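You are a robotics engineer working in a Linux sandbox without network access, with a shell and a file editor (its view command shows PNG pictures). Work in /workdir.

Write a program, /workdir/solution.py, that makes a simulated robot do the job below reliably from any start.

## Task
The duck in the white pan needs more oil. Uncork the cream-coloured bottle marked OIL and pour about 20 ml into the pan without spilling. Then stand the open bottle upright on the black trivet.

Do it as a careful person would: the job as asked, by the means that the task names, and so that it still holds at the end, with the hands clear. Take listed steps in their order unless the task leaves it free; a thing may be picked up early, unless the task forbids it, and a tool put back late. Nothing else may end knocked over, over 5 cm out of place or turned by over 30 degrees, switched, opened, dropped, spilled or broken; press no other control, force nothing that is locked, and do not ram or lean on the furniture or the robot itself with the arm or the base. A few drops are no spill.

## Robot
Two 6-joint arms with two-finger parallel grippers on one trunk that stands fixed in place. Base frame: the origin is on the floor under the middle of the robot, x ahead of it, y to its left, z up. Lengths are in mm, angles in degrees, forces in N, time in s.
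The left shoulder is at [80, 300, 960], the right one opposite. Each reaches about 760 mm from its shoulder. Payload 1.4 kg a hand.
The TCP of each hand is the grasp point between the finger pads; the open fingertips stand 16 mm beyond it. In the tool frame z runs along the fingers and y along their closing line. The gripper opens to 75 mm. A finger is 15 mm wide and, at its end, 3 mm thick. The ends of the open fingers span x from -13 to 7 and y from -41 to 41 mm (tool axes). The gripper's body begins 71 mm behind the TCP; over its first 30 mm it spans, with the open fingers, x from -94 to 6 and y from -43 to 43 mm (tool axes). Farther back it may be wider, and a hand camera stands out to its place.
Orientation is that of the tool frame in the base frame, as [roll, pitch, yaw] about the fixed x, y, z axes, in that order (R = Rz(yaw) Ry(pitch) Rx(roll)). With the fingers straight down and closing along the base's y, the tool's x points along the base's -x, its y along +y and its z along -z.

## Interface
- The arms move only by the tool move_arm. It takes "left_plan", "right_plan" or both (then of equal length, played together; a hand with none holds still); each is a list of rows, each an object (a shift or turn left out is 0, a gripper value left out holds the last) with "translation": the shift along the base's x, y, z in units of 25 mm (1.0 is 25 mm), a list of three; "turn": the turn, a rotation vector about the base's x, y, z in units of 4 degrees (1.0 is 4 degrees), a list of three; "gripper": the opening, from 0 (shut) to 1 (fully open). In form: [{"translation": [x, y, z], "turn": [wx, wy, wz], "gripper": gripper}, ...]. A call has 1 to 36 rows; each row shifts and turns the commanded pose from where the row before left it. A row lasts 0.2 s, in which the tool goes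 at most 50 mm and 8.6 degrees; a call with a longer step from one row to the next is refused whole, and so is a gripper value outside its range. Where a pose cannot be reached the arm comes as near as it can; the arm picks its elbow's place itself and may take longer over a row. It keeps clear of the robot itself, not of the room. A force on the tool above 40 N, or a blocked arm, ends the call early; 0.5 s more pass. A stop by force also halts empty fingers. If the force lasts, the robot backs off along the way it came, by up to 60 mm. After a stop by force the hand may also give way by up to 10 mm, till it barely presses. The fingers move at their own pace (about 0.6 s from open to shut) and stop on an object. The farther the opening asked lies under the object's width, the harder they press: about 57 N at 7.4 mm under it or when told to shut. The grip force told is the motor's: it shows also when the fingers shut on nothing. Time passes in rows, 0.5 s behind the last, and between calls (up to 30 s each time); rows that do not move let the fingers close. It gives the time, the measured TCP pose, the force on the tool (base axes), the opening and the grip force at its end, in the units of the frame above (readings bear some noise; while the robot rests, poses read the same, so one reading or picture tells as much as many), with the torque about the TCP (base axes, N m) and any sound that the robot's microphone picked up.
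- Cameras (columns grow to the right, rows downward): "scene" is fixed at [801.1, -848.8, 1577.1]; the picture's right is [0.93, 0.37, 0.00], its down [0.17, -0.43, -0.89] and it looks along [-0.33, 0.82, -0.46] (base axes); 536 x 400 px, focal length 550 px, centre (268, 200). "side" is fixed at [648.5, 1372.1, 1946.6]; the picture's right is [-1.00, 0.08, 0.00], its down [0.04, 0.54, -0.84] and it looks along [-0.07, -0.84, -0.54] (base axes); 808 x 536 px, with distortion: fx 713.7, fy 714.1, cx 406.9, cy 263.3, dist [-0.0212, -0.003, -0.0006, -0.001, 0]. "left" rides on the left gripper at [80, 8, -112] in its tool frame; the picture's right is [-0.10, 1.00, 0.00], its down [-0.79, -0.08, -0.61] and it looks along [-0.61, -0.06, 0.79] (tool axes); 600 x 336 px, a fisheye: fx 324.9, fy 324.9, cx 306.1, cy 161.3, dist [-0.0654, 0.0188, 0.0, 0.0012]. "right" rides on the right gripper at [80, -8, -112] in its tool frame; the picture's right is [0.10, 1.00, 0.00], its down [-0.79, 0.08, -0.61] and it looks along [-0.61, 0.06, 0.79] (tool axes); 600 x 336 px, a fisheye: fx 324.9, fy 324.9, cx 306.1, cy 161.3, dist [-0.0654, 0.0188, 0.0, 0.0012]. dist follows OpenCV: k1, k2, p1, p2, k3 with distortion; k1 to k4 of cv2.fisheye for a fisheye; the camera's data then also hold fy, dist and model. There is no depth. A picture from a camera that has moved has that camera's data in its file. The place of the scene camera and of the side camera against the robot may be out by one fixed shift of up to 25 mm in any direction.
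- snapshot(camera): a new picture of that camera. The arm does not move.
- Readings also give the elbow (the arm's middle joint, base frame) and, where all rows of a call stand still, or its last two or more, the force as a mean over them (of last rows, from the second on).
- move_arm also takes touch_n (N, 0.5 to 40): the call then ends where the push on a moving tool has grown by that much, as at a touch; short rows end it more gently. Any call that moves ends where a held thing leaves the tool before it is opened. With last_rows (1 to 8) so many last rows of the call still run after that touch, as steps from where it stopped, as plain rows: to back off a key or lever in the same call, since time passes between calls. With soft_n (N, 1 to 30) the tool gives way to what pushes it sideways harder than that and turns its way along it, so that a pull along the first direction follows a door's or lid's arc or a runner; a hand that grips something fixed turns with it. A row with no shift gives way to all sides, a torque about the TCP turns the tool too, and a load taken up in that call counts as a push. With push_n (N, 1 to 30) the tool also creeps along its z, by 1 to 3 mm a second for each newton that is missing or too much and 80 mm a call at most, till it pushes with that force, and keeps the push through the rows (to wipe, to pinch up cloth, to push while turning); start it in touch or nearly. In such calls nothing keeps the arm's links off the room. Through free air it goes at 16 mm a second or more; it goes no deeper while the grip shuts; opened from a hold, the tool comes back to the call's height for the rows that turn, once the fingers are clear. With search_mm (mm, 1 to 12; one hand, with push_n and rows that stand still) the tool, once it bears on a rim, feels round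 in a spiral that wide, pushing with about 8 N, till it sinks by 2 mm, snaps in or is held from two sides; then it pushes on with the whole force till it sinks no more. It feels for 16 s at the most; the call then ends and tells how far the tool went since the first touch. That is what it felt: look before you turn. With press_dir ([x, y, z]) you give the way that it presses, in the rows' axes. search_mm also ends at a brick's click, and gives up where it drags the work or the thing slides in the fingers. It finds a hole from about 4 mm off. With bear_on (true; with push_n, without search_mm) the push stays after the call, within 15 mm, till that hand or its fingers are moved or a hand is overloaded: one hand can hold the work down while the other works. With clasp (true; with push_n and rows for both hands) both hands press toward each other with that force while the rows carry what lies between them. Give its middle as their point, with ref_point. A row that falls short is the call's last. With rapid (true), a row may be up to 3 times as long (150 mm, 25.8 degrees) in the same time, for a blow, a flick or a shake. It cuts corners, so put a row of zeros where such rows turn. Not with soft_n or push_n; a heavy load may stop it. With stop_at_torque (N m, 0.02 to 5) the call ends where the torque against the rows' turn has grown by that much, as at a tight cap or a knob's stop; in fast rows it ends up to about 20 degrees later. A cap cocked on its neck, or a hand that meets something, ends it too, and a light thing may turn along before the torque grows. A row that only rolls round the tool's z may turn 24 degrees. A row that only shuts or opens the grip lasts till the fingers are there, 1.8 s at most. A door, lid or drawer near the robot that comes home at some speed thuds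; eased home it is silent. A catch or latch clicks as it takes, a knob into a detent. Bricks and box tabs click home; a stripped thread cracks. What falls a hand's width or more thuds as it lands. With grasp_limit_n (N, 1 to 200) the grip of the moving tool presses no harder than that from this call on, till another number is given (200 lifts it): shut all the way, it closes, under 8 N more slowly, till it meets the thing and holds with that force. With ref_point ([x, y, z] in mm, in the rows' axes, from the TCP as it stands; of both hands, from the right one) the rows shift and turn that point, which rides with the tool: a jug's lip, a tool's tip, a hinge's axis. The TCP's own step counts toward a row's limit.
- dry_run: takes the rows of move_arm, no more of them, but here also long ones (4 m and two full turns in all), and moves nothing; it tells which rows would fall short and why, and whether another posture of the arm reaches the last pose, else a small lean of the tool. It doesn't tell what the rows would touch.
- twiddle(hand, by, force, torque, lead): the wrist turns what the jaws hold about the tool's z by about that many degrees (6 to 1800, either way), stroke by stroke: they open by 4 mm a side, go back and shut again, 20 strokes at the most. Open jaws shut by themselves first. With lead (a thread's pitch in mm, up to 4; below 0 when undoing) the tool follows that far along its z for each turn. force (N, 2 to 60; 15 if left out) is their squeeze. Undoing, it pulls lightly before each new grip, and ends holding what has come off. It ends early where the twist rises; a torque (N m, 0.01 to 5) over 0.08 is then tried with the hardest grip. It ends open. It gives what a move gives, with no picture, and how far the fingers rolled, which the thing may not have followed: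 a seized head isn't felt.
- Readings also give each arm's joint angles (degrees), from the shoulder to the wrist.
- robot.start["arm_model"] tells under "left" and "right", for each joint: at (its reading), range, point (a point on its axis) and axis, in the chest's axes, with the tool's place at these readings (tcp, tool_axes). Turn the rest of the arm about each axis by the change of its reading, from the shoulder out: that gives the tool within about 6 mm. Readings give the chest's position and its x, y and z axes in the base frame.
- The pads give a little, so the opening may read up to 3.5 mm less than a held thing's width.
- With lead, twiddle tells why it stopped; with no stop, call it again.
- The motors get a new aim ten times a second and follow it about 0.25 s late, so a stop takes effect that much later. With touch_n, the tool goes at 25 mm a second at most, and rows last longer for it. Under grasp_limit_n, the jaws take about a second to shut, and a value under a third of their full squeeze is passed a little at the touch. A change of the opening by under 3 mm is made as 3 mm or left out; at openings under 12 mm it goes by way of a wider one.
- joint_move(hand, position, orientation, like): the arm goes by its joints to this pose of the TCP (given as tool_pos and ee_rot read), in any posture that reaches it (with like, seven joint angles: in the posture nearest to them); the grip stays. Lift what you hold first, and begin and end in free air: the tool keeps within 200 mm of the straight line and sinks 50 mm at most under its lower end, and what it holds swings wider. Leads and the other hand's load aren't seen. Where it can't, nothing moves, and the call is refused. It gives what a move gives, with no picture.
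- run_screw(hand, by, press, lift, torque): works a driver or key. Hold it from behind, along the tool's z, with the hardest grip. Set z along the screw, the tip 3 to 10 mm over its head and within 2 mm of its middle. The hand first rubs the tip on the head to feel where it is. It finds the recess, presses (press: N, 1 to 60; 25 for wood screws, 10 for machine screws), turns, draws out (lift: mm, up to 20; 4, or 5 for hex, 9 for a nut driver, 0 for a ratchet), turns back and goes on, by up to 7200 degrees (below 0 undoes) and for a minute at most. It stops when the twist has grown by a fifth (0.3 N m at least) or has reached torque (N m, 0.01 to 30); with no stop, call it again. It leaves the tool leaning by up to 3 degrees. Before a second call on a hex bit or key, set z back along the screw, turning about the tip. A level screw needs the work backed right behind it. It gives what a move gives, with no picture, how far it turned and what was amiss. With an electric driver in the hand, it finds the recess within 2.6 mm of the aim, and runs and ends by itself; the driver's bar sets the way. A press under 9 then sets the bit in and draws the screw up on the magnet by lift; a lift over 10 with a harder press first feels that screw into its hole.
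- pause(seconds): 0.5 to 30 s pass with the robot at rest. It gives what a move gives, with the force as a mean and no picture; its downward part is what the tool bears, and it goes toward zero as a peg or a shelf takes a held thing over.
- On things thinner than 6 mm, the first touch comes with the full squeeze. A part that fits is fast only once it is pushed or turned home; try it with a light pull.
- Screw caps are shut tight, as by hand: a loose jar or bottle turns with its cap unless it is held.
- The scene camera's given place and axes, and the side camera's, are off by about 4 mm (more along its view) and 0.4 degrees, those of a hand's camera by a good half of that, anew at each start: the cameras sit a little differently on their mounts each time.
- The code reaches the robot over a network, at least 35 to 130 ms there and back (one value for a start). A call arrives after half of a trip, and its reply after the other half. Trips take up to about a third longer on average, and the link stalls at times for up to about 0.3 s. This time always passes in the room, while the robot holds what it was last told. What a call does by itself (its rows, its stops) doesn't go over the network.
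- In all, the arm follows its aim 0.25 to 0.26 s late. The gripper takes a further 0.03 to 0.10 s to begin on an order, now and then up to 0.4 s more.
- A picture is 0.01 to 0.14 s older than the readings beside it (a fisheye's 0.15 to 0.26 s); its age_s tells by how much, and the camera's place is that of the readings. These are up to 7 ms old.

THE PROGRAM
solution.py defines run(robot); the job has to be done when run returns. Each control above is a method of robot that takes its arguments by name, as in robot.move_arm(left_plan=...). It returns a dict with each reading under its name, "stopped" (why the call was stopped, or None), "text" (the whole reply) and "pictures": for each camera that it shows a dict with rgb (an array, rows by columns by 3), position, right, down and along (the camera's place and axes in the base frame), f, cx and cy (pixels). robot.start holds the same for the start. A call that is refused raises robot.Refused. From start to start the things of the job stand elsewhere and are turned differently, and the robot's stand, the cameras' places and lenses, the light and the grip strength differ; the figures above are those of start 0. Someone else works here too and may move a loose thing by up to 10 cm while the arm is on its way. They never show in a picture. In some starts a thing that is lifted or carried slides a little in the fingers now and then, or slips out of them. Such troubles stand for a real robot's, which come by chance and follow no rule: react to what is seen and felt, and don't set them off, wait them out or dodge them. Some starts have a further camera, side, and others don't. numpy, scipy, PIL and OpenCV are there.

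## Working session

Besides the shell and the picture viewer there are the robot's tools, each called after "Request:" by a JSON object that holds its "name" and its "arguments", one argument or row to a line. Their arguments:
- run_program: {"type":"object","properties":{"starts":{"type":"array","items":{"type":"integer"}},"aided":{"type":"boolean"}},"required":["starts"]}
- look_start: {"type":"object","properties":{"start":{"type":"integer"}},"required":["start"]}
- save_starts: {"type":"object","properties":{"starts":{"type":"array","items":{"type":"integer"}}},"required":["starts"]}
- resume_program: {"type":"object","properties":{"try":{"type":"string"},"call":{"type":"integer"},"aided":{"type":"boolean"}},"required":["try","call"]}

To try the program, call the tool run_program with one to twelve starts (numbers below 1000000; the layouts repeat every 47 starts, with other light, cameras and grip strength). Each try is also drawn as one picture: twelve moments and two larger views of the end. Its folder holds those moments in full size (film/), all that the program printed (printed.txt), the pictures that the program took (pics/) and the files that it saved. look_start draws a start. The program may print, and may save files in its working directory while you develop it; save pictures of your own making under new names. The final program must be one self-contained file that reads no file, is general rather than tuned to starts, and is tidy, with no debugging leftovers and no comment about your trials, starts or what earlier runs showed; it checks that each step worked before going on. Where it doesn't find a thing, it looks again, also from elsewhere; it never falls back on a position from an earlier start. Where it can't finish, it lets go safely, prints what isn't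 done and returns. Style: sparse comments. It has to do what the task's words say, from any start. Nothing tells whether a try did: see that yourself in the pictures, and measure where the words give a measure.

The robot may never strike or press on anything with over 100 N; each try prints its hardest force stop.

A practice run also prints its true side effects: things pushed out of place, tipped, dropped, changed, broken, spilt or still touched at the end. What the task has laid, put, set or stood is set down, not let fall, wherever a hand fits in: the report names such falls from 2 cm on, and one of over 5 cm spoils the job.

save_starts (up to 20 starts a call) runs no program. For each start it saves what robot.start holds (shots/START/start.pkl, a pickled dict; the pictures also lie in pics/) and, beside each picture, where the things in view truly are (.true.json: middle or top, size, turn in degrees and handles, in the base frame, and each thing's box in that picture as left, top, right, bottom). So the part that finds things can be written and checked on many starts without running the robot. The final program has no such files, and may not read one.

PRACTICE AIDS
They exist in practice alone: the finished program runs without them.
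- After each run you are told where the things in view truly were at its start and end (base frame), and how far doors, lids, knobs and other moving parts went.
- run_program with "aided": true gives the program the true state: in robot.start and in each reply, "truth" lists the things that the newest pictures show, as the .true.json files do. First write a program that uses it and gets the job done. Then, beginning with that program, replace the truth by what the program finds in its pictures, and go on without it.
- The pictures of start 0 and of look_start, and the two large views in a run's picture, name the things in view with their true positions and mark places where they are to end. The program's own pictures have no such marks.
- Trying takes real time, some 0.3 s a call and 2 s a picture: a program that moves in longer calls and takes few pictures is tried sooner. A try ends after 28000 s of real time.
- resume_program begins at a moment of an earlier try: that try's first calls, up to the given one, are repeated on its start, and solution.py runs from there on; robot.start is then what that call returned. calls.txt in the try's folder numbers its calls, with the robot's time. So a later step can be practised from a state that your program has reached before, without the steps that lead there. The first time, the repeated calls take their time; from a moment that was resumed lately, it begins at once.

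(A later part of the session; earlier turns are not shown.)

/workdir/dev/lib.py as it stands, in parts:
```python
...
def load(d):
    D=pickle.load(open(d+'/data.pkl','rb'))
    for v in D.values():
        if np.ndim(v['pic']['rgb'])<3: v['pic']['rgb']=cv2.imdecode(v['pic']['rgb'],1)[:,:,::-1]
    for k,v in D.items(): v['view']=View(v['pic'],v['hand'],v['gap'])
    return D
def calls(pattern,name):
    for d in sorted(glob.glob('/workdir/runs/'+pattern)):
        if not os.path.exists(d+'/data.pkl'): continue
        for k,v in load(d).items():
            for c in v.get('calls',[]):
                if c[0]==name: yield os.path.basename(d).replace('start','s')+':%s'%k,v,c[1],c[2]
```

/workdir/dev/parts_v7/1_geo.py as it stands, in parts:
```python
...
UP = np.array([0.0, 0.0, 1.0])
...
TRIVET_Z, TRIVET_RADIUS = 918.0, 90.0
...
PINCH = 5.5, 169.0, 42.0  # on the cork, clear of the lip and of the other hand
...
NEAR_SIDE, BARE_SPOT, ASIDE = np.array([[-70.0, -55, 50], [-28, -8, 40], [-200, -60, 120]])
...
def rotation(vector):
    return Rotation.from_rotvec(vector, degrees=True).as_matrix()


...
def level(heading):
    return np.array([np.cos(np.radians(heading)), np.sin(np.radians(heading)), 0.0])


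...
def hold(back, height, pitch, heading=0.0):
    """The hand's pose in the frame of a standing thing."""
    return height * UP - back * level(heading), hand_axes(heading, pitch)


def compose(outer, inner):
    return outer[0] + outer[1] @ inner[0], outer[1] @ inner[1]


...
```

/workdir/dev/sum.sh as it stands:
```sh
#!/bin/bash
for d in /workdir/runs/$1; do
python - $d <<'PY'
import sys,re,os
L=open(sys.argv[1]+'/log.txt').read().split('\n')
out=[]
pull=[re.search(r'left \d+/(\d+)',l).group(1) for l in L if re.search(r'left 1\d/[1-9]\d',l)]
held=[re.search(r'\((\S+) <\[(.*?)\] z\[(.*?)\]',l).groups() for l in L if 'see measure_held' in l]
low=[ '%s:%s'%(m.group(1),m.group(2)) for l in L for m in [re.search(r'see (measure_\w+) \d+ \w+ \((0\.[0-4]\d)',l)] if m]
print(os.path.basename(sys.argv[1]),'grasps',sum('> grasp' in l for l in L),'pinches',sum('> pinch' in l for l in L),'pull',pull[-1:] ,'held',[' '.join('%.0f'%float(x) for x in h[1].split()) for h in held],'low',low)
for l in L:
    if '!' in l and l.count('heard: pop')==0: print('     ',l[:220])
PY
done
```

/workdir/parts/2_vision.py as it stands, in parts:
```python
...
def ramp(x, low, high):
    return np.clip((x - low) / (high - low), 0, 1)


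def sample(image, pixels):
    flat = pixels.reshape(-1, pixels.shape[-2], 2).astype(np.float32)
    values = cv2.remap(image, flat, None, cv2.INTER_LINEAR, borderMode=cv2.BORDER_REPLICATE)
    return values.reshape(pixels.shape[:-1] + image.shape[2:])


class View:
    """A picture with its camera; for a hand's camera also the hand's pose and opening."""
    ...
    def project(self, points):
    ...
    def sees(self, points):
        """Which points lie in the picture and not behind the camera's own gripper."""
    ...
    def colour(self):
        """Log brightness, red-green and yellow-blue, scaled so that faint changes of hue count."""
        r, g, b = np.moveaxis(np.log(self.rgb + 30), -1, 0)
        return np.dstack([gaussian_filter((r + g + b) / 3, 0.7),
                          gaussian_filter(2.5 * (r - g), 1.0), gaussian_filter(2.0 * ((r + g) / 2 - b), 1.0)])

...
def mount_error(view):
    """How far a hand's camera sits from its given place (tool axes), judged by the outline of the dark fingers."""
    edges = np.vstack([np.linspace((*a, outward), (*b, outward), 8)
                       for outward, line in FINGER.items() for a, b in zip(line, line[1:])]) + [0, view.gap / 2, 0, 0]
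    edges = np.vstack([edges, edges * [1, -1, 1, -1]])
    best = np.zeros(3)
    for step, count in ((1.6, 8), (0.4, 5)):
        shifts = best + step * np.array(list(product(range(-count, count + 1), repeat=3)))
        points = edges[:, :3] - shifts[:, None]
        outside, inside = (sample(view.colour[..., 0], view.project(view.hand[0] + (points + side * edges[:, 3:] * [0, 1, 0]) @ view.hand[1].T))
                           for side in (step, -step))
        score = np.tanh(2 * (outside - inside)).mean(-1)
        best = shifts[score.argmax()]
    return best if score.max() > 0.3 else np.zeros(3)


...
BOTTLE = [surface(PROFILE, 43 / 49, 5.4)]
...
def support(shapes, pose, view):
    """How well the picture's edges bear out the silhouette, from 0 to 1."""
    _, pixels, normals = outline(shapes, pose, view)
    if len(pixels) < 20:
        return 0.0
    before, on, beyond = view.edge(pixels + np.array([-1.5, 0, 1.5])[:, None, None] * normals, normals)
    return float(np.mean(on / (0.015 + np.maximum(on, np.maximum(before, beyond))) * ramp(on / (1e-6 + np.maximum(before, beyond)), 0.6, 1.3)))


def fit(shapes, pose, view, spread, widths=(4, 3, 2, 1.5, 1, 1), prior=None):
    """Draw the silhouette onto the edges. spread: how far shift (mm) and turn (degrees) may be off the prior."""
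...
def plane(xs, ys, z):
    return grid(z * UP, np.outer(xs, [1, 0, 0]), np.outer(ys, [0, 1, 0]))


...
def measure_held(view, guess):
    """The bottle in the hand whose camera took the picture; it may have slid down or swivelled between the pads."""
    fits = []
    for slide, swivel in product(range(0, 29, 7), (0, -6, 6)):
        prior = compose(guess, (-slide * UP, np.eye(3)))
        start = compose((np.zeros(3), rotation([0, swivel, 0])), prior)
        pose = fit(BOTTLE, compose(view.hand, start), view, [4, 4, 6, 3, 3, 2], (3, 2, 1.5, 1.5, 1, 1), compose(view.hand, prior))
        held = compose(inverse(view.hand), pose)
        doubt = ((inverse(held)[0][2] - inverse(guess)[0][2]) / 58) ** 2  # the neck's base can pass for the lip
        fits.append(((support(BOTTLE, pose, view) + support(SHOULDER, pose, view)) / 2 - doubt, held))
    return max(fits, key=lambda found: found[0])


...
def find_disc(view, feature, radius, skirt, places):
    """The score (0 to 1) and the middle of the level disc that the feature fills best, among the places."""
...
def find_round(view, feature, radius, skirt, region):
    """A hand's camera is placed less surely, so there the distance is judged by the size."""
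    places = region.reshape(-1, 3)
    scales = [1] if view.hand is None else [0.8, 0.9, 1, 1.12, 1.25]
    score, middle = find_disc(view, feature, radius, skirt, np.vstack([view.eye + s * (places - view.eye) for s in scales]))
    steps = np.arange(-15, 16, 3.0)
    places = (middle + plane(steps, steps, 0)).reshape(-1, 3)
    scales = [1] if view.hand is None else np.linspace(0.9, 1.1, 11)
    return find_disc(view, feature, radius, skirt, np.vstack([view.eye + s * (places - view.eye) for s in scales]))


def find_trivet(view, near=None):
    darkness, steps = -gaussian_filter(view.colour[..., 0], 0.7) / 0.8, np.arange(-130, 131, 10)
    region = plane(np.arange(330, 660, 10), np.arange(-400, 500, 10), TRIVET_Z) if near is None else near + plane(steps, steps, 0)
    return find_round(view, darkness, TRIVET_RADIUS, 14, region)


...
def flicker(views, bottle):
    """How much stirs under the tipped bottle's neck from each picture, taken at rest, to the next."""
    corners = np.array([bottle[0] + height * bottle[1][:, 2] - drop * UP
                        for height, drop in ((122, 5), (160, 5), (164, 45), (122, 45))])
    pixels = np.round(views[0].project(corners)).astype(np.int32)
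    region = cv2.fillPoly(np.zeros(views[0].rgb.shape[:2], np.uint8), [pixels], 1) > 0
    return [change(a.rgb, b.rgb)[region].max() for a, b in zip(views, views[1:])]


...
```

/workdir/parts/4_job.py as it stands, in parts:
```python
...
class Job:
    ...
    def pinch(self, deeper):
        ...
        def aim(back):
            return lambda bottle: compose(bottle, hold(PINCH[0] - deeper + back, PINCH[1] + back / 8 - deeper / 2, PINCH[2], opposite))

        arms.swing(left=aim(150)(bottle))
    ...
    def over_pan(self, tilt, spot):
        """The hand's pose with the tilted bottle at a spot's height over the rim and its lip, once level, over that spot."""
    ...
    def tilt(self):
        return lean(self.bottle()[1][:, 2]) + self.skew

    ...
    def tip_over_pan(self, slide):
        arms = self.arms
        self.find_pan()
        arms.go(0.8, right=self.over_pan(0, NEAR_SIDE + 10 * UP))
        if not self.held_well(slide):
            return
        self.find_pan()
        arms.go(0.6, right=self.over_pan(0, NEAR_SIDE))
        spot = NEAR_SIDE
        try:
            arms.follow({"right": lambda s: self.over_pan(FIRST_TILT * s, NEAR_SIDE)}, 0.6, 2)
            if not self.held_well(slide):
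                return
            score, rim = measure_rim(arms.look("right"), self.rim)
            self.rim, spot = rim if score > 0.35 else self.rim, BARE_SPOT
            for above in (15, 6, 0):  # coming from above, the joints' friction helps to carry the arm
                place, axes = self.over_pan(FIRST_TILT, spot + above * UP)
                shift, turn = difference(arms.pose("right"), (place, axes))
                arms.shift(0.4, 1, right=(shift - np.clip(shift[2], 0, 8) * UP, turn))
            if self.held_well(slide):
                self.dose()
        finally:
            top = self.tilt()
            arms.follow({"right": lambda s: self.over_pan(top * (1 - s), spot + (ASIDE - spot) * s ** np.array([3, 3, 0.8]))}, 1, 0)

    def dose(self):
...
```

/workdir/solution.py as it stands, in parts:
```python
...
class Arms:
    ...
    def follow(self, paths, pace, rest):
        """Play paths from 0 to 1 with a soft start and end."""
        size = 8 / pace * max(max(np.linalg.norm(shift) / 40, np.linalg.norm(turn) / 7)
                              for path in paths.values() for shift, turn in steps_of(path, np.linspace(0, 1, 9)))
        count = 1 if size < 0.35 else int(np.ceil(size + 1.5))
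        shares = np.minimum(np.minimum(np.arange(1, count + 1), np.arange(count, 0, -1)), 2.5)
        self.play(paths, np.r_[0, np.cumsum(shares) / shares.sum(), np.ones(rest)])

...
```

```bash
cd /workdir && bash dev/sum.sh '057*' | cut -c1-420; grep -nE "measure_rim|find_pan [0-9]|pick_up|release_bottle \(|> regrip" runs/057_start336/log.txt | cut -c1-200
```

```text
057_start292 grasps 3 pinches 1 pull ['22'] held ['82 1 26', '81 0 28', '84 -1 30', '82 1 30', '82 -2 30', '82 -2 32', '83 0 30', '92 0 27', '92 0 27', '91 -1 26', '92 -1 27', '92 0 25', '92 -0 28'] low ['measure_corked:0.29', 'measure_held:0.49', 'measure_held:0.43', 'measure_held:0.43', 'measure_held:0.37', 'measure_held:0.46', 'measure_held:0.49', 'measure_open:0.47', 'measure_open:0.43', 'measure_open:0.45']
        30.4    ! stopped in row 5 (right hand): the held thing left the tool; the commanded pose is now the measured one ['stopped in row 5 (right hand): the held thing left the tool; the commanded pose is now the measured on
        35.2    ! None ["right hand out of reach, approached as far as the arm can: row 1 (row 1: the arm can't take that pose from this posture; short by 0.0 mm and 3.0 degrees)"]
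057_start307 grasps 1 pinches 1 pull ['24'] held ['84 1 27', '91 1 32', '90 1 34', '91 0 32', '82 1 20', '82 1 19', '86 1 25', '89 0 26', '89 0 27', '89 1 26', '88 1 26', '89 1 26', '88 1 27'] low ['measure_held:0.43', 'measure_held:0.48', 'measure_open:0.40', 'measure_open:0.47']
        85.6    ! None ["left hand out of reach, approached as far as the arm can: row 1 (row 1: the arm can't take that pose from this posture; short by 0.0 mm and 3.0 degrees)"]
       181.4    ! None ["right hand out of reach, approached as far as the arm can: row 2 (row 2: the arm can't take that pose from this posture; short by 7.0 mm and 2.0 degrees)"]
057_start330 grasps 2 pinches 3 pull ['26'] held ['83 0 27', '82 -0 31', '82 -1 30', '80 -1 34', '84 0 26', '90 0 25', '89 -1 27', '89 -1 34', '92 0 31', '89 -0 37', '88 0 40', '88 2 42'] low ['measure_corked:0.30', 'measure_held:0.47', 'measure_held:0.44', 'measure_held:0.43', 'measure_held:0.40', 'measure_held:0.48', 'measure_held:0.35', 'measure_open:0.49']
        62.8    ! stopped in row 7 (left hand): the held thing left the tool; the commanded pose is now the measured one ['stopped in row 7 (left hand): the held thing left the tool; the commanded pose is now the measured one'
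       101.2    ! stopped in row 6 (left hand): the held thing left the tool; the commanded pose is now the measured one ['stopped in row 6 (left hand): the held thing left the tool; the commanded pose is now the measured one'
057_start333 grasps 2 pinches 1 pull ['30'] held ['80 -0 28', '72 -0 33', '71 1 33', '84 -1 24', '84 -2 25', '83 -1 25', '91 -2 28', '91 -2 29', '92 1 29', '91 0 30', '92 -0 29', '98 -0 34'] low ['measure_corked:0.00', 'measure_held:0.42', 'measure_held:0.41', 'measure_held:0.40', 'measure_held:0.45', 'measure_held:0.42']
        77.7    ! stopped in row 8 (left hand): the force on the tool passed its limit at 40 N (the readings are from after the stop); the commanded pose is now the measured one ['stopped in row 8 (left hand): the force on the
       183.9    ! None ["right hand out of reach, approached as far as the arm can: row 4 (row 4: the arm can't take that pose from this posture; short by 5.0 mm and 1.0 degrees)"]
057_start336 grasps 2 pinches 1 pull ['24'] held ['84 2 26', '79 0 29', '84 -1 29', '84 -2 30', '82 0 31', '82 0 32', '84 -1 32', '82 -2 33', '84 -2 30', '86 -0 31', '88 0 32', '93 0 33', '98 0 32'] low ['measure_corked:0.25', 'measure_close:0.48', 'measure_held:0.34', 'measure_held:0.41', 'measure_close:0.49', 'measure_close:0.47', 'measure_close:0.47', 'measure_held:0.42', 'measure_held:0.35', 'measure_rim:0.46', '
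        69.7    ! None ['left hand out of reach, approached as far as the arm can: row 4 (row 4: the arm is stretched; short by 20.0 mm and 3.0 degrees)']
057_start339 grasps 1 pinches 1 pull ['18'] held ['79 2 31', '81 1 32', '80 1 34', '87 0 28', '87 0 27', '87 0 26', '86 -1 27', '86 -1 28', '87 0 26', '88 2 28'] low ['measure_held:0.49', 'measure_open:0.43']
057_start343 grasps 2 pinches 1 pull ['18'] held ['82 -1 23', '81 -2 21', '82 -1 23', '81 1 30', '81 0 28', '81 0 30', '80 -1 30', '80 -1 32', '83 -0 30', '82 -1 29', '82 -0 29', '82 -0 29'] low ['measure_corked:0.26', 'measure_held:0.39', 'measure_held:0.45', 'measure_held:0.43', 'measure_held:0.48', 'measure_held:0.47', 'measure_held:0.45', 'measure_held:0.46']
057_start346 grasps 1 pinches 1 pull ['22'] held ['81 1 26', '81 0 22', '79 2 20', '84 0 30', '85 1 29', '83 -0 28', '83 -0 29', '84 0 27', '84 -0 29', '84 0 29', '85 -0 27', '83 1 29'] low ['measure_corked:0.43', 'measure_close:0.49', 'measure_held:0.48', 'measure_held:0.42', 'measure_held:0.38', 'measure_held:0.45', 'measure_held:0.44', 'measure_held:0.46', 'measure_open:0.32', 'measure_held:0.42', 'measure_held:0.
057_start350 grasps 1 pinches 1 pull ['20'] held ['83 -0 23', '84 -2 19', '84 -1 24', '85 -2 26', '82 -0 24', '82 0 23', '85 -0 26', '85 -2 27', '85 -1 27', '91 -1 26', '91 -1 26'] low ['measure_held:0.47', 'measure_held:0.40', 'measure_open:0.49']
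        77.9    ! None ["left hand out of reach, approached as far as the arm can: row 1 (row 1: the arm can't take that pose from this posture; short by 0.0 mm and 3.0 degrees)"]
057_start355 grasps 2 pinches 1 pull ['28'] held ['81 -0 24', '80 -0 22', '80 -0 24', '80 -0 26', '80 -1 25', '78 -0 28', '80 -1 26', '79 -1 32', '80 -1 32', '80 -1 31'] low ['measure_corked:0.30', 'measure_held:0.40', 'measure_held:0.43', 'measure_held:0.40', 'measure_close:0.42', 'measure_close:0.43', 'measure_held:0.43', 'measure_held:0.45', 'measure_held:0.33', 'measure_held:0.43', 'measure_rim:0.44', 'measure_he
       184.3    ! None ["right hand out of reach, approached as far as the arm can: row 3 (row 3: the arm can't take that pose from this posture; short by 8.0 mm and 2.0 degrees)"]
057_start359 grasps 2 pinches 1 pull ['26'] held ['82 0 26', '80 -0 22', '80 -0 22', '78 -1 23', '78 -1 21', '84 0 24', '83 -0 23', '83 -1 22', '80 -2 23', '82 -2 23', '85 -1 24', '84 -0 24'] low ['measure_corked:0.46', 'measure_corked:0.33', 'measure_corked:0.41', 'measure_close:0.49', 'measure_held:0.42', 'measure_held:0.42', 'measure_held:0.43', 'measure_held:0.42', 'measure_held:0.40', 'measure_open:0.48', 'measu
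057_start364 grasps 2 pinches 1 pull ['14'] held ['84 -0 27', '84 -0 27', '84 0 27', '84 -1 28', '84 1 26', '80 0 25', '81 -0 24', '81 1 24', '81 -0 25', '81 -1 27', '79 0 23', '81 0 23'] low ['measure_corked:0.00', 'measure_close:0.48', 'measure_held:0.42', 'measure_held:0.47', 'measure_held:0.47', 'measure_held:0.49', 'measure_held:0.47', 'measure_held:0.47', 'measure_rim:0.43', 'measure_held:0.43', 'measure_held:0
11:   3.0   see find_pan 0 scene (0.901 [ 823.7 -199.6  963. ]) true [820.0, -210.0, 934.0] -90.0 0
28:  10.3   see find_pan 4 scene (0.823 [ 824.  -198.1  963. ]) true [820.0, -210.0, 934.0] -90.0 0
51:  23.5 > pick_up <[ 431.7 -188.   904.9] z[-3.4  3.4] h56> 58.773
66:  31.9 < pick_up True
161:  96.5   see find_pan 18 scene (0.909 [ 823.9 -199.3  963. ]) true [820.0, -210.0, 934.0] -90.0 0
170: 100.0   see find_pan 20 scene (0.724 [ 826.2 -199.6  963. ]) true [820.0, -210.0, 934.0] -90.0 0
181: 110.0 > regrip
199: 121.3 < release_bottle (<[ 431.7 -180.8  916. ] z[-1.3  5. ] h20> 17.762)
201: 121.3 > pick_up <[ 431.7 -180.8  916. ] z[-1.3  5. ] h20> 17.762
218: 131.2 < pick_up True
229: 131.2   see find_pan 27 scene (0.909 [ 824.2 -199.3  963. ]) true [820.0, -210.0, 934.0] -90.0 0
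238: 134.5   see find_pan 29 scene (0.653 [ 826.7 -200.4  963. ]) true [820.0, -210.0, 934.0] -90.0 0
247: 141.0   see measure_rim 31 right (0.467 [ 804.9 -208.2  991.8]) true [777.0, -339.0, 1043.0] 17.0 70
323: 180.7 < release_bottle (<[483.5  35.4 928.9] z[-2.5  1.5] h40> 38.155)
```

```bash
cd /workdir && sed -n 229,275p runs/057_start336/log.txt | cut -c1-210; grep -n -B3 -A8 "passed its limit" runs/057_start333/log.txt | cut -c1-230; grep -c . runs/057_start333/calls.txt; grep -n -i "stop" runs/057_start333/calls.txt | head
```

```text
 131.2   see find_pan 27 scene (0.909 [ 824.2 -199.3  963. ]) true [820.0, -210.0, 934.0] -90.0 0
 131.2 < find_pan None
 134.5      right 12/1 [ 725.2 -319.1 1119.7] head -4 pitch 9.5 gap 42.7 F [-16.2, 1.7, -8.6] q [-1. 39. 56.  4. 93. -3.] [-16.  64.  96.]
 134.5 > held_well 14
 134.5 > check_hold
 134.5   see measure_held 28 right (0.611 <[83.7 -0.6 31.8] z[-55.4   0.1] h-178>) true [741.0, -323.0, 1093.0] -3.0 3
 134.5 < check_hold None
 134.5 < held_well True
 134.5 > find_pan
 134.5   see find_pan 29 scene (0.653 [ 826.7 -200.4  963. ]) true [820.0, -210.0, 934.0] -90.0 0
 134.5 < find_pan None
 136.0      right 3/1 [ 730.5 -320.4 1103. ] head -4 pitch 10.8 gap 42.7 F [-6.6, 0.8, -4.4] q [-1. 41. 56.  4. 94. -2.] [-16.  65. 100.]
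 141.0      right 22/1 [ 758.7 -321.3 1067. ] head 0 pitch 13.4 gap 42.7 F [0.3, 0.3, -1.3] q [  2.  48.  57.  -2.  92. -76.] [-17.  67.  97.]
 141.0 > held_well 14
 141.0 > check_hold
 141.0   see measure_held 30 right (0.726 <[82.5 -2.  32.8] z[-55.3   0.1] h-180>) true [777.0, -339.0, 1043.0] 17.0 70
 141.0 < check_hold None
 141.0 < held_well True
 141.0   see measure_rim 31 right (0.467 [ 804.9 -208.2  991.8]) true [777.0, -339.0, 1043.0] 17.0 70
 143.7      right 6/1 [ 753.  -283.2 1063. ] head -1 pitch 11.5 gap 42.7 F [7.8, 0.0, -2.5] q [  7.  47.  62.  -7.  97. -78.] [-23.  66. 117.]
 145.1      right 4/1 [ 753.6 -283.  1069.8] head -1 pitch 10.5 gap 42.7 F [-1.9, -1.2, -5.0] q [  7.  47.  62.  -8.  98. -78.] [-20.  65. 122.]
 146.5      right 4/1 [ 757.1 -283.5 1094.6] head -1 pitch 7.6 gap 42.7 F [-8.5, -1.7, -3.7] q [  7.  47.  58.  -7.  98. -78.] [-15.  66.  97.]
 146.5 > held_well 14
 146.5 > check_hold
 146.5   see measure_held 32 right (0.709 <[83.7 -1.5 30.2] z[-55.5  -0.2] h179>) true [778.0, -302.0, 1073.0] 15.0 74
 146.5 < check_hold None
 146.5 < held_well True
 150.1      right 13/1 [ 609.8 -331.6 1207.6] head -12 pitch 13.9 gap 42.7 F [9.8, 0.9, 5.4] q [  1.  17.  64.  23. 102.  -4.] [-21.  65. 101.]
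 150.1 < tip_over_pan None
 150.1 < pour None
 150.1 > stand_on_trivet
 150.1 > check_hold
 150.1   see measure_held 35 right (0.444 <[86.2 -0.1 30.9] z[-55.5  -0.2] h178>) true [624.0, -337.0, 1178.0] -10.0 5
 150.1 < check_hold None
 150.1 > find_trivet
 150.1   see find_trivet 36 left (0.996 [478.7  31.  899.6]) true [482.0, 28.0, 909.0] -110.0 0
 150.1 < find_trivet None
 150.1 > land
 153.4      right 11/1 [ 434.2  -44.5 1121.8] head 33 pitch 14.0 gap 42.6 F [0.2, -1.2, -4.6] q [ 35.  -9. 112.   1.  92.  -2.] [-18.  69.  99.]
 153.4 > check_hold
 153.4   see measure_held 37 right (0.558 <[87.9  0.5 32.1] z[-55.5  -0. ] h178>) true [446.0, -46.0, 1092.0] 34.0 2
 153.4 < check_hold None
 155.5      right 6/1 [ 432.2  -41.4 1056.3] head 34 pitch 12.5 gap 42.6 F [0.5, -0.4, -0.5] q [ 36.  -7. 127. -17.  92.  -2.] [-13.  69.  90.]
 156.6      right 3/1 [ 436.5  -40.  1046.2] head 35 pitch 13.1 gap 42.6 F [-1.5, -0.9, -1.9] q [ 35.  -6. 128. -19.  90.  -3.] [-13.  68.  91.]
 156.6 > miss <[447.9 -36.5 953.3] z[-2.5  1.4] h36>
 156.6   see find_trivet 38 left (0.945 [479.6  31.5 898.8]) true [482.0, 28.0, 909.0] -110.0 0
 156.6   see measure_open 38 left (0.487 <[456.7 -49.9 916.5] z[-2.7  4.3] h38>) true [447.0, -39.0, 1017.0] 36.0 1
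101-  72.7      right 12/24 [ 436.3 -123.2 1112.2] head 82 pitch 32.4 gap 48.4 F [6.9, -2.1, 2.7] q [ 10.  12.  73.  70.  36. -87.] [-1. -0.  4.]
102-  75.7      left 12/26 [ 401.6  -81.  1182.5] head -76 pitch 19.9 gap 24.8 F [8.7, -4.6, 5.8] q [ 40.  14.  69.  32.  56. -31.] [-2.  1. 31.]
103-  75.7      right 12/26 [ 435.2 -122.5 1111.4] head 83 pitch 32.1 gap 48.4 F [-0.3, -0.3, -4.0] q [ 10.  12.  73.  70.  36. -88.] [-0. -1.  5.]
104:  77.7    ! stopped in row 8 (left hand): the force on the tool passed its limit at 40 N (the readings are from after the stop); the commanded pose is now the measured one ['stopped in row 8 (left hand): the force on the tool 
105-  77.7      left 14/28 [ 392.2  -74.2 1222.9] head -76 pitch 18.2 gap 24.8 F [1.1, -2.3, 0.7] q [ 40.  14.  60.  38.  56. -32.] 
106-  77.7      right 14/28 [ 429.9 -118.3 1146.4] head 82 pitch 30.2 gap 48.4 F [-1.0, 1.5, 1.3] q [ 10.  12.  66.  74.  35. -86.] 
107-  79.0      left 4/1 [ 402.6  -78.7 1170.4] head -76 pitch 19.4 gap 24.8 F [6.6, -5.5, 4.0] q [ 39.  12.  74.  28.  56. -31.] 
108-  79.0      right 4/1 [ 439.1 -125.2 1094.1] head 82 pitch 33.0 gap 48.4 F [5.1, 0.3, 3.0] q [ 10.  11.  78.  66.  37. -88.] 
109-  80.0      left 2/4 [ 403.2  -79.2 1174.3] head -76 pitch 18.8 gap 24.8 F [-3.1, 1.8, -11.8] q [ 39.  12.  74.  27.  56. -31.] 
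110-  80.0      right 2/4 [ 440.5 -127.3 1096.4] head 81 pitch 33.7 gap 48.4 F [-4.7, 1.9, -0.5] q [ 10.  11.  77.  66.  38. -88.] 
111:  81.7    ! stopped in row 6 (left hand): the force on the tool passed its limit at 40 N (the readings are from after the stop); the commanded pose is now the measured one ['heard: pop', 'stopped in row 6 (left hand): the forc
112-  81.7      left 14/30 [ 395.2  -75.9 1246.7] head -75 pitch 12.9 gap 24.6 F [0.2, -0.9, 0.3] q [ 40.  12.  62.  32.  55. -31.] 
113-  81.7      right 14/30 [ 445.9 -130.9 1101.2] head 81 pitch 34.9 gap 48.4 F [-1.2, -0.3, -3.3] q [ 10.  14.  71.  70.  39. -86.] 
114-  81.7 < pull True
115-  81.7 > put_cork_down
116-  85.1      right 14/1 [ 427.6 -188.9 1084.4] head 38 pitch 17.3 gap 48.4 F [3.0, 1.3, 1.7] q [  5. -20. 125.   5.  59. -13.] 
117-  88.9      left 16/1 [ 330.6  281.8 1127.8] head -3 pitch 56.2 gap 24.6 F [2.3, -0.5, 2.4] q [  5. -13.  84.  75.  91.  -1.] 
118-  88.9   see find_trivet 13 left (0.979 [479.8 132.  917.1]) true [476.0, 121.0, 909.0] 66.0 0
119-  88.9   see clutter 13 left 0.008 
148
```

```bash
cd /workdir/dev && cat > t69.py <<'EOF'
from lib import *
ims=[]
for d in ('057_start336','057_start333','057_start330','057_start364'):
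    D=load('/workdir/runs/'+d)
    k=[k for k,v in D.items() if any(c[0]=='measure_rim' for c in v['calls'])][-1]
    v=D[k]; c=[c for c in v['calls'] if c[0]=='measure_rim'][0]; view=v['view']
    im=view.rgb[:,:,::-1].astype(np.uint8).copy()
    sp=np.array([level(a) for a in range(0,360,3)])
    for mid,col in ((c[1][0],(255,0,0)),(c[2][1],(0,255,0))):
        P=mid+151.5*sp
        for p in view.project(P[view.sees(P)]): cv2.circle(im,tuple(int(round(x)) for x in p),1,col,-1)
    im=np.rot90(im,1).copy(); cv2.putText(im,'%s %.2f'%(d[-3:],c[2][0]),(3,18),0,0.6,(255,0,255),2); ims.append(im); print(d,c[1][0],c[2])
cv2.imwrite('v.png',np.hstack(ims))
EOF
python t69.py
```

```text
057_start336 [ 826.2 -199.6  974.1] (np.float64(0.46715537239523497), array([ 804.9, -208.2,  991.8]))
057_start333 [766.4  63.1 967.4] (np.float64(0.6268347449924635), array([771.4,  44.6, 969.9]))
057_start330 [ 773.6 -103.1  958.2] (np.float64(0.6000457763671875), array([ 771.6, -116.1,  970.3]))
057_start364 [757.7 -76.9 984.9] (np.float64(0.4369310510569605), array([753.3, -56.3, 991.3]))
```

View /workdir/dev/v.png

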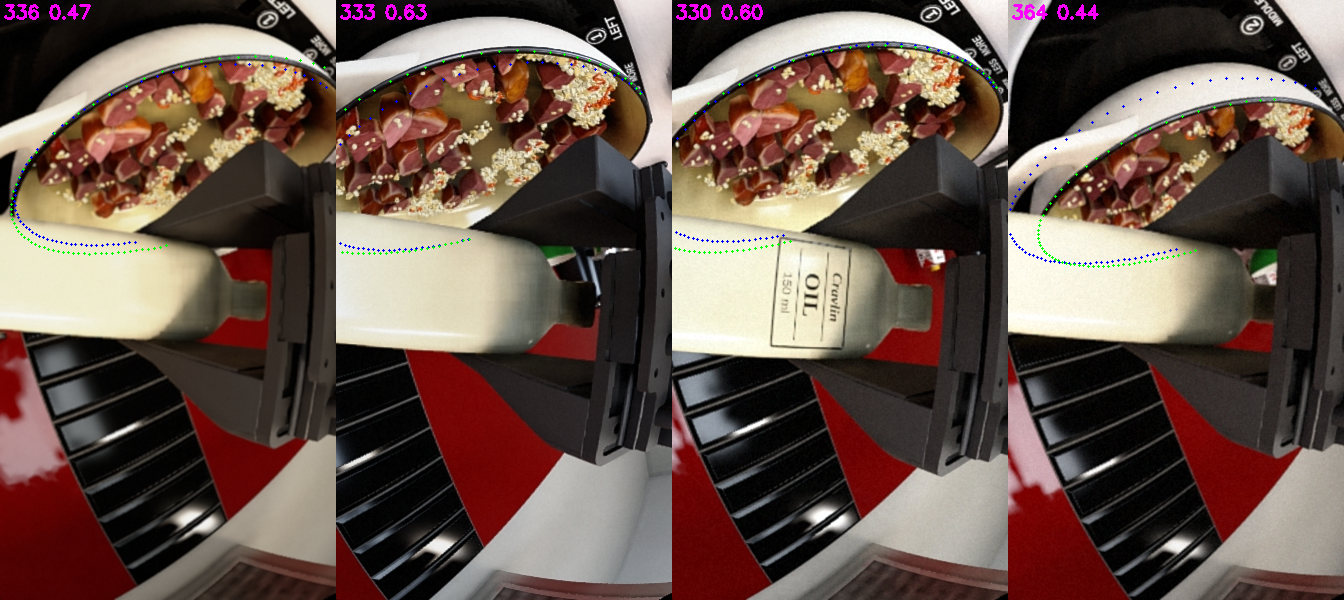

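```bash
cd /workdir && cat dev/dump.py dev/nopour.py; sed -i 's/\[region\]\.max() for a, b/[region].max(initial=0) for a, b/' parts/2_vision.py && grep -n "initial=0" parts/2_vision.py; ./build.sh && python - <<'EOF'
import ast,re
src=open('/workdir/solution.py').read(); t=ast.parse(src)
names=set()
for n in ast.walk(t):
    if isinstance(n,(ast.FunctionDef,ast.ClassDef)): names.add(n.name)
    elif isinstance(n,ast.Name) and isinstance(n.ctx,ast.Store): names.add(n.id)
    elif isinstance(n,ast.Attribute) and isinstance(n.ctx,ast.Store): names.add(n.attr)
    elif isinstance(n,ast.alias): names.add(n.asname or n.name)
    elif isinstance(n,ast.arg): names.add(n.arg)
print('used once:',[x for x in names if len(re.findall(r'\b%s\b'%re.escape(x),src))<2])
print('long lines:',[(i+1,len(l)) for i,l in enumerate(src.split('\n')) if len(l)>128])
for f in ast.walk(t):
    if isinstance(f,ast.FunctionDef):
        st={n.id for n in ast.walk(f) if isinstance(n,ast.Name) and isinstance(n.ctx,ast.Store)}|{a.arg for a in f.args.args}
        ld={n.id for n in ast.walk(f) if isinstance(n,ast.Name) and isinstance(n.ctx,ast.Load)}
        if st-ld-{'_'}: print(f.name,st-ld-{'_'})
EOF
tail -5 runs/053_start210/calls.txt | cut -c1-200; ls runs/053_start210
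```

```text
def dump(self):
    arms=self.arms
    self.secure(18)
    self.pan=np.array([560.0,-150,963]); self.rim=self.pan+(self.stance[0][2]-COUNTER_Z)*UP
    spot=np.array([-28.0,-8,50])
    arms.go(0.8,right=self.over_pan(0,spot+20*UP))
    arms.follow({"right": lambda s: self.over_pan(85*s,spot)},0.6,2)
    for _ in range(8):
        with suppress(Stopped): self.roll(5)
        arms.wait(1)
    arms.wait(8)
    print('dumped at',self.tilt())
    top=self.tilt()
    arms.follow({"right": lambda s: self.over_pan(top*(1-s),spot)},1,0)
    arms.wait(2)
Job.stand_on_trivet=dump
Job.pour=lambda self: None
365:    return [change(a.rgb, b.rgb)[region].max(initial=0) for a, b in zip(views, views[1:])]
used once: []
long lines: [(249, 144), (304, 143), (426, 130), (465, 130), (854, 135), (1009, 132)]
find_round {'score'}
344 266.8 s move_arm
345 268.4 s move_arm
346 269.8 s move_arm
347 269.9 s snapshot
348 270.3 s snapshot
calls.txt
data.pkl
film
film.png
log.txt
pics
printed.txt
solution.py
```

```bash
cd /workdir && python - <<'EOF'
def sub(path, old, new):
    s=open(path).read(); assert s.count(old)==1,(path,old,s.count(old)); open(path,'w').write(s.replace(old,new))
V='parts/2_vision.py'; J='parts/4_job.py'
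sub(V,'''        points = edges[:, :3] - shifts[:, None]
        outside, inside = (sample(view.colour[..., 0], view.project(view.hand[0] + (points + side * edges[:, 3:] * [0, 1, 0]) @ view.hand[1].T))
                           for side in (step, -step))
''','''        points = view.hand[0] + (edges[:, :3] - shifts[:, None]) @ view.hand[1].T
        outside, inside = (sample(view.colour[..., 0], view.project(points + side * edges[:, 3:] * view.hand[1][:, 1]))
                           for side in (step, -step))
''')
sub(V,'''    return float(np.mean(on / (0.015 + np.maximum(on, np.maximum(before, beyond))) * ramp(on / (1e-6 + np.maximum(before, beyond)), 0.6, 1.3)))
''','''    beside = np.maximum(before, beyond)
    return float(np.mean(on / (0.015 + np.maximum(on, beside)) * ramp(on / (1e-6 + beside), 0.6, 1.3)))
''')
sub(V,'''        prior = compose(guess, (-slide * UP, np.eye(3)))
        start = compose((np.zeros(3), rotation([0, swivel, 0])), prior)
        pose = fit(BOTTLE, compose(view.hand, start), view, [4, 4, 6, 3, 3, 2], (3, 2, 1.5, 1.5, 1, 1), compose(view.hand, prior))
''','''        slid = compose(guess, (-slide * UP, np.eye(3)))
        start, prior = (compose((view.hand[0], view.hand[1] @ rotation([0, turn, 0])), slid) for turn in (swivel, 0))
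        pose = fit(BOTTLE, start, view, [4, 4, 6, 3, 3, 2], (3, 2, 1.5, 1.5, 1, 1), prior)
''')
sub(V,'''    score, middle = find_disc(view, feature, radius, skirt, np.vstack([view.eye + s * (places - view.eye) for s in scales]))
''','''    _, middle = find_disc(view, feature, radius, skirt, np.vstack([view.eye + s * (places - view.eye) for s in scales]))
''')
sub(V,'''    region = plane(np.arange(330, 660, 10), np.arange(-400, 500, 10), TRIVET_Z) if near is None else near + plane(steps, steps, 0)
    return find_round(view, darkness, TRIVET_RADIUS, 14, region)
''','''    anywhere = plane(np.arange(330, 660, 10), np.arange(-400, 500, 10), TRIVET_Z)
    return find_round(view, darkness, TRIVET_RADIUS, 14, anywhere if near is None else near + plane(steps, steps, 0))
''')
sub(J,'''            return lambda bottle: compose(bottle, hold(PINCH[0] - deeper + back, PINCH[1] + back / 8 - deeper / 2, PINCH[2], opposite))
''','''            grip = hold(PINCH[0] - deeper + back, PINCH[1] + back / 8 - deeper / 2, PINCH[2], opposite)
            return lambda bottle: compose(bottle, grip)
''')
sub(J,'''            top = self.tilt()
            arms.follow({"right": lambda s: self.over_pan(top * (1 - s), spot + (ASIDE - spot) * s ** np.array([3, 3, 0.8]))}, 1, 0)
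''','''            top, up_first = self.tilt(), np.array([3, 3, 0.8])
            arms.follow({"right": lambda s: self.over_pan(top * (1 - s), spot + (ASIDE - spot) * s ** up_first)}, 1, 0)
''')
EOF
./build.sh && cat > dev/t70.py <<'EOF'
from lib import *
old={}; exec(open('parts_v7/1_geo.py').read(),old); exec(open('parts_v7/2_vision.py').read(),old)
S=pickle.load(open('held2.pkl','rb'))[::60]
for s in S:
    pic=dict(s['pic'],rgb=cv2.imdecode(s['pic']['rgb'],1)[:,:,::-1])
    a,b=View(pic,s['hand'],s['gap']),old['View'](pic,s['hand'],s['gap'])
    r,q=measure_held(a,s['guess']),old['measure_held'](b,s['guess'])
    print('%.3f %.3f'%(r[0],q[0]),np.abs(r[1][0]-q[1][0]).max().round(2),mount_error(a)-old['mount_error'](b))
EOF
cd dev && python t70.py; cd ..; awk 'length>128' solution.py | wc -l; md5sum solution.py; grep -n "#" solution.py | cut -c1-190
```

```text
0.471 0.471 0.0 [0. 0. 0.]
0.517 0.520 0.0 [0. 0. 0.]
0.470 0.474 0.0 [0. 0. 0.]
0.695 0.695 0.0 [0. 0. 0.]
0.549 0.549 0.0 [0. 0. 0.]
0.491 0.491 0.0 [0. 0. 0.]
0.437 0.439 0.0 [0. 0. 0.]
0.393 0.400 0.0 [0. 0. 0.]
0.460 0.460 0.0 [0. 0. 0.]
0.475 0.475 0.0 [0. 0. 0.]
0.547 0.546 0.0 [0. 0. 0.]
0
bddac9605c5b70e7e57e086ccdda36a1  solution.py
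19:NECK_HEIGHT, LIP_HEIGHT, CORK_HEIGHT = 136.0, 152.0, 161.0  # over the bottle's foot
20:BOTTLE_WEIGHT = 3.0  # N
21:# Grips on the standing bottle: (TCP short of its axis, TCP over its foot, pitch of the fingers).
22:GRIP = 6.0, 87.0, 14.0  # as low as leaves the lip in view of the hand's camera
23:PINCH = 5.5, 169.0, 42.0  # on the cork, clear of the lip and of the other hand
24:OVER, BEFORE, NEAR = (90, 205, 40), (62, 155, 31), (30, 114, 20)  # the way to GRIP
25:# From the middle of the pan's rim: where the hand's camera has the rim in view, where the oil falls beside
26:# the duck, and where the hand is out of the way of what spatters.
28:FIRST_TILT = 76.0  # no oil comes yet
29:# 20 ml run out at this tilt beyond the first drops (per mm of the gripped width) in this many seconds.
41:# ---------------------------------------------------------------- geometry
104:    STIFFNESS = np.array([80.0, 80.0, 80.0, 10.0, 10.0, 10.0])  # N m / rad
156:# ---------------------------------------------------------------- pictures
235:# The inner and the outer edge of a finger as its camera sees them (tool axes, y from the pad).
256:# ---------------------------------------------------------------- the bottle and its cork
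429:        doubt = ((inverse(held)[0][2] - inverse(guess)[0][2]) / 58) ** 2  # the neck's base can pass for the lip
434:# ---------------------------------------------------------------- the trivet and the pan
501:# ---------------------------------------------------------------- the oil
540:# ---------------------------------------------------------------- motion
638:# ---------------------------------------------------------------- the job
647:        self.rim = None  # the middle of the pan's rim in the right arm's readings
648:        self.held = None  # the bottle's pose in the right hand
649:        self.cork = None  # the corked bottle's pose in the left hand
650:        self.stance = None  # the bottle's pose as the right arm read it while it stood on the counter
651:        self.skew = 0.0  # how much farther the right hand is rolled than it reads
683:    # ------------------------------------------------------------ taking and setting down the bottle
829:    # ------------------------------------------------------------ the cork
836:        station = np.array([400.0, -90, 1178]), rotation(29 * level(235))  # where both arms pull with little friction
873:        # Both hands also rise with the pull, so that the bottle's recoil stays clear of the counter.
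928:    # ------------------------------------------------------------ pouring
951:        reach = min(apart(spot, shoulder), 728 - max(z - 1050, 0))  # a stretched arm is unsteady
963:        except Stopped:  # the hand sags after a stop
1003:            for above in (15, 6, 0):  # coming from above, the joints' friction helps to carry the arm
1041:    # ------------------------------------------------------------ the trivet
1073:        short = unit(outward) * np.clip(np.linalg.norm(outward) - 660, 0, 40)  # the arm's reach ends there
```

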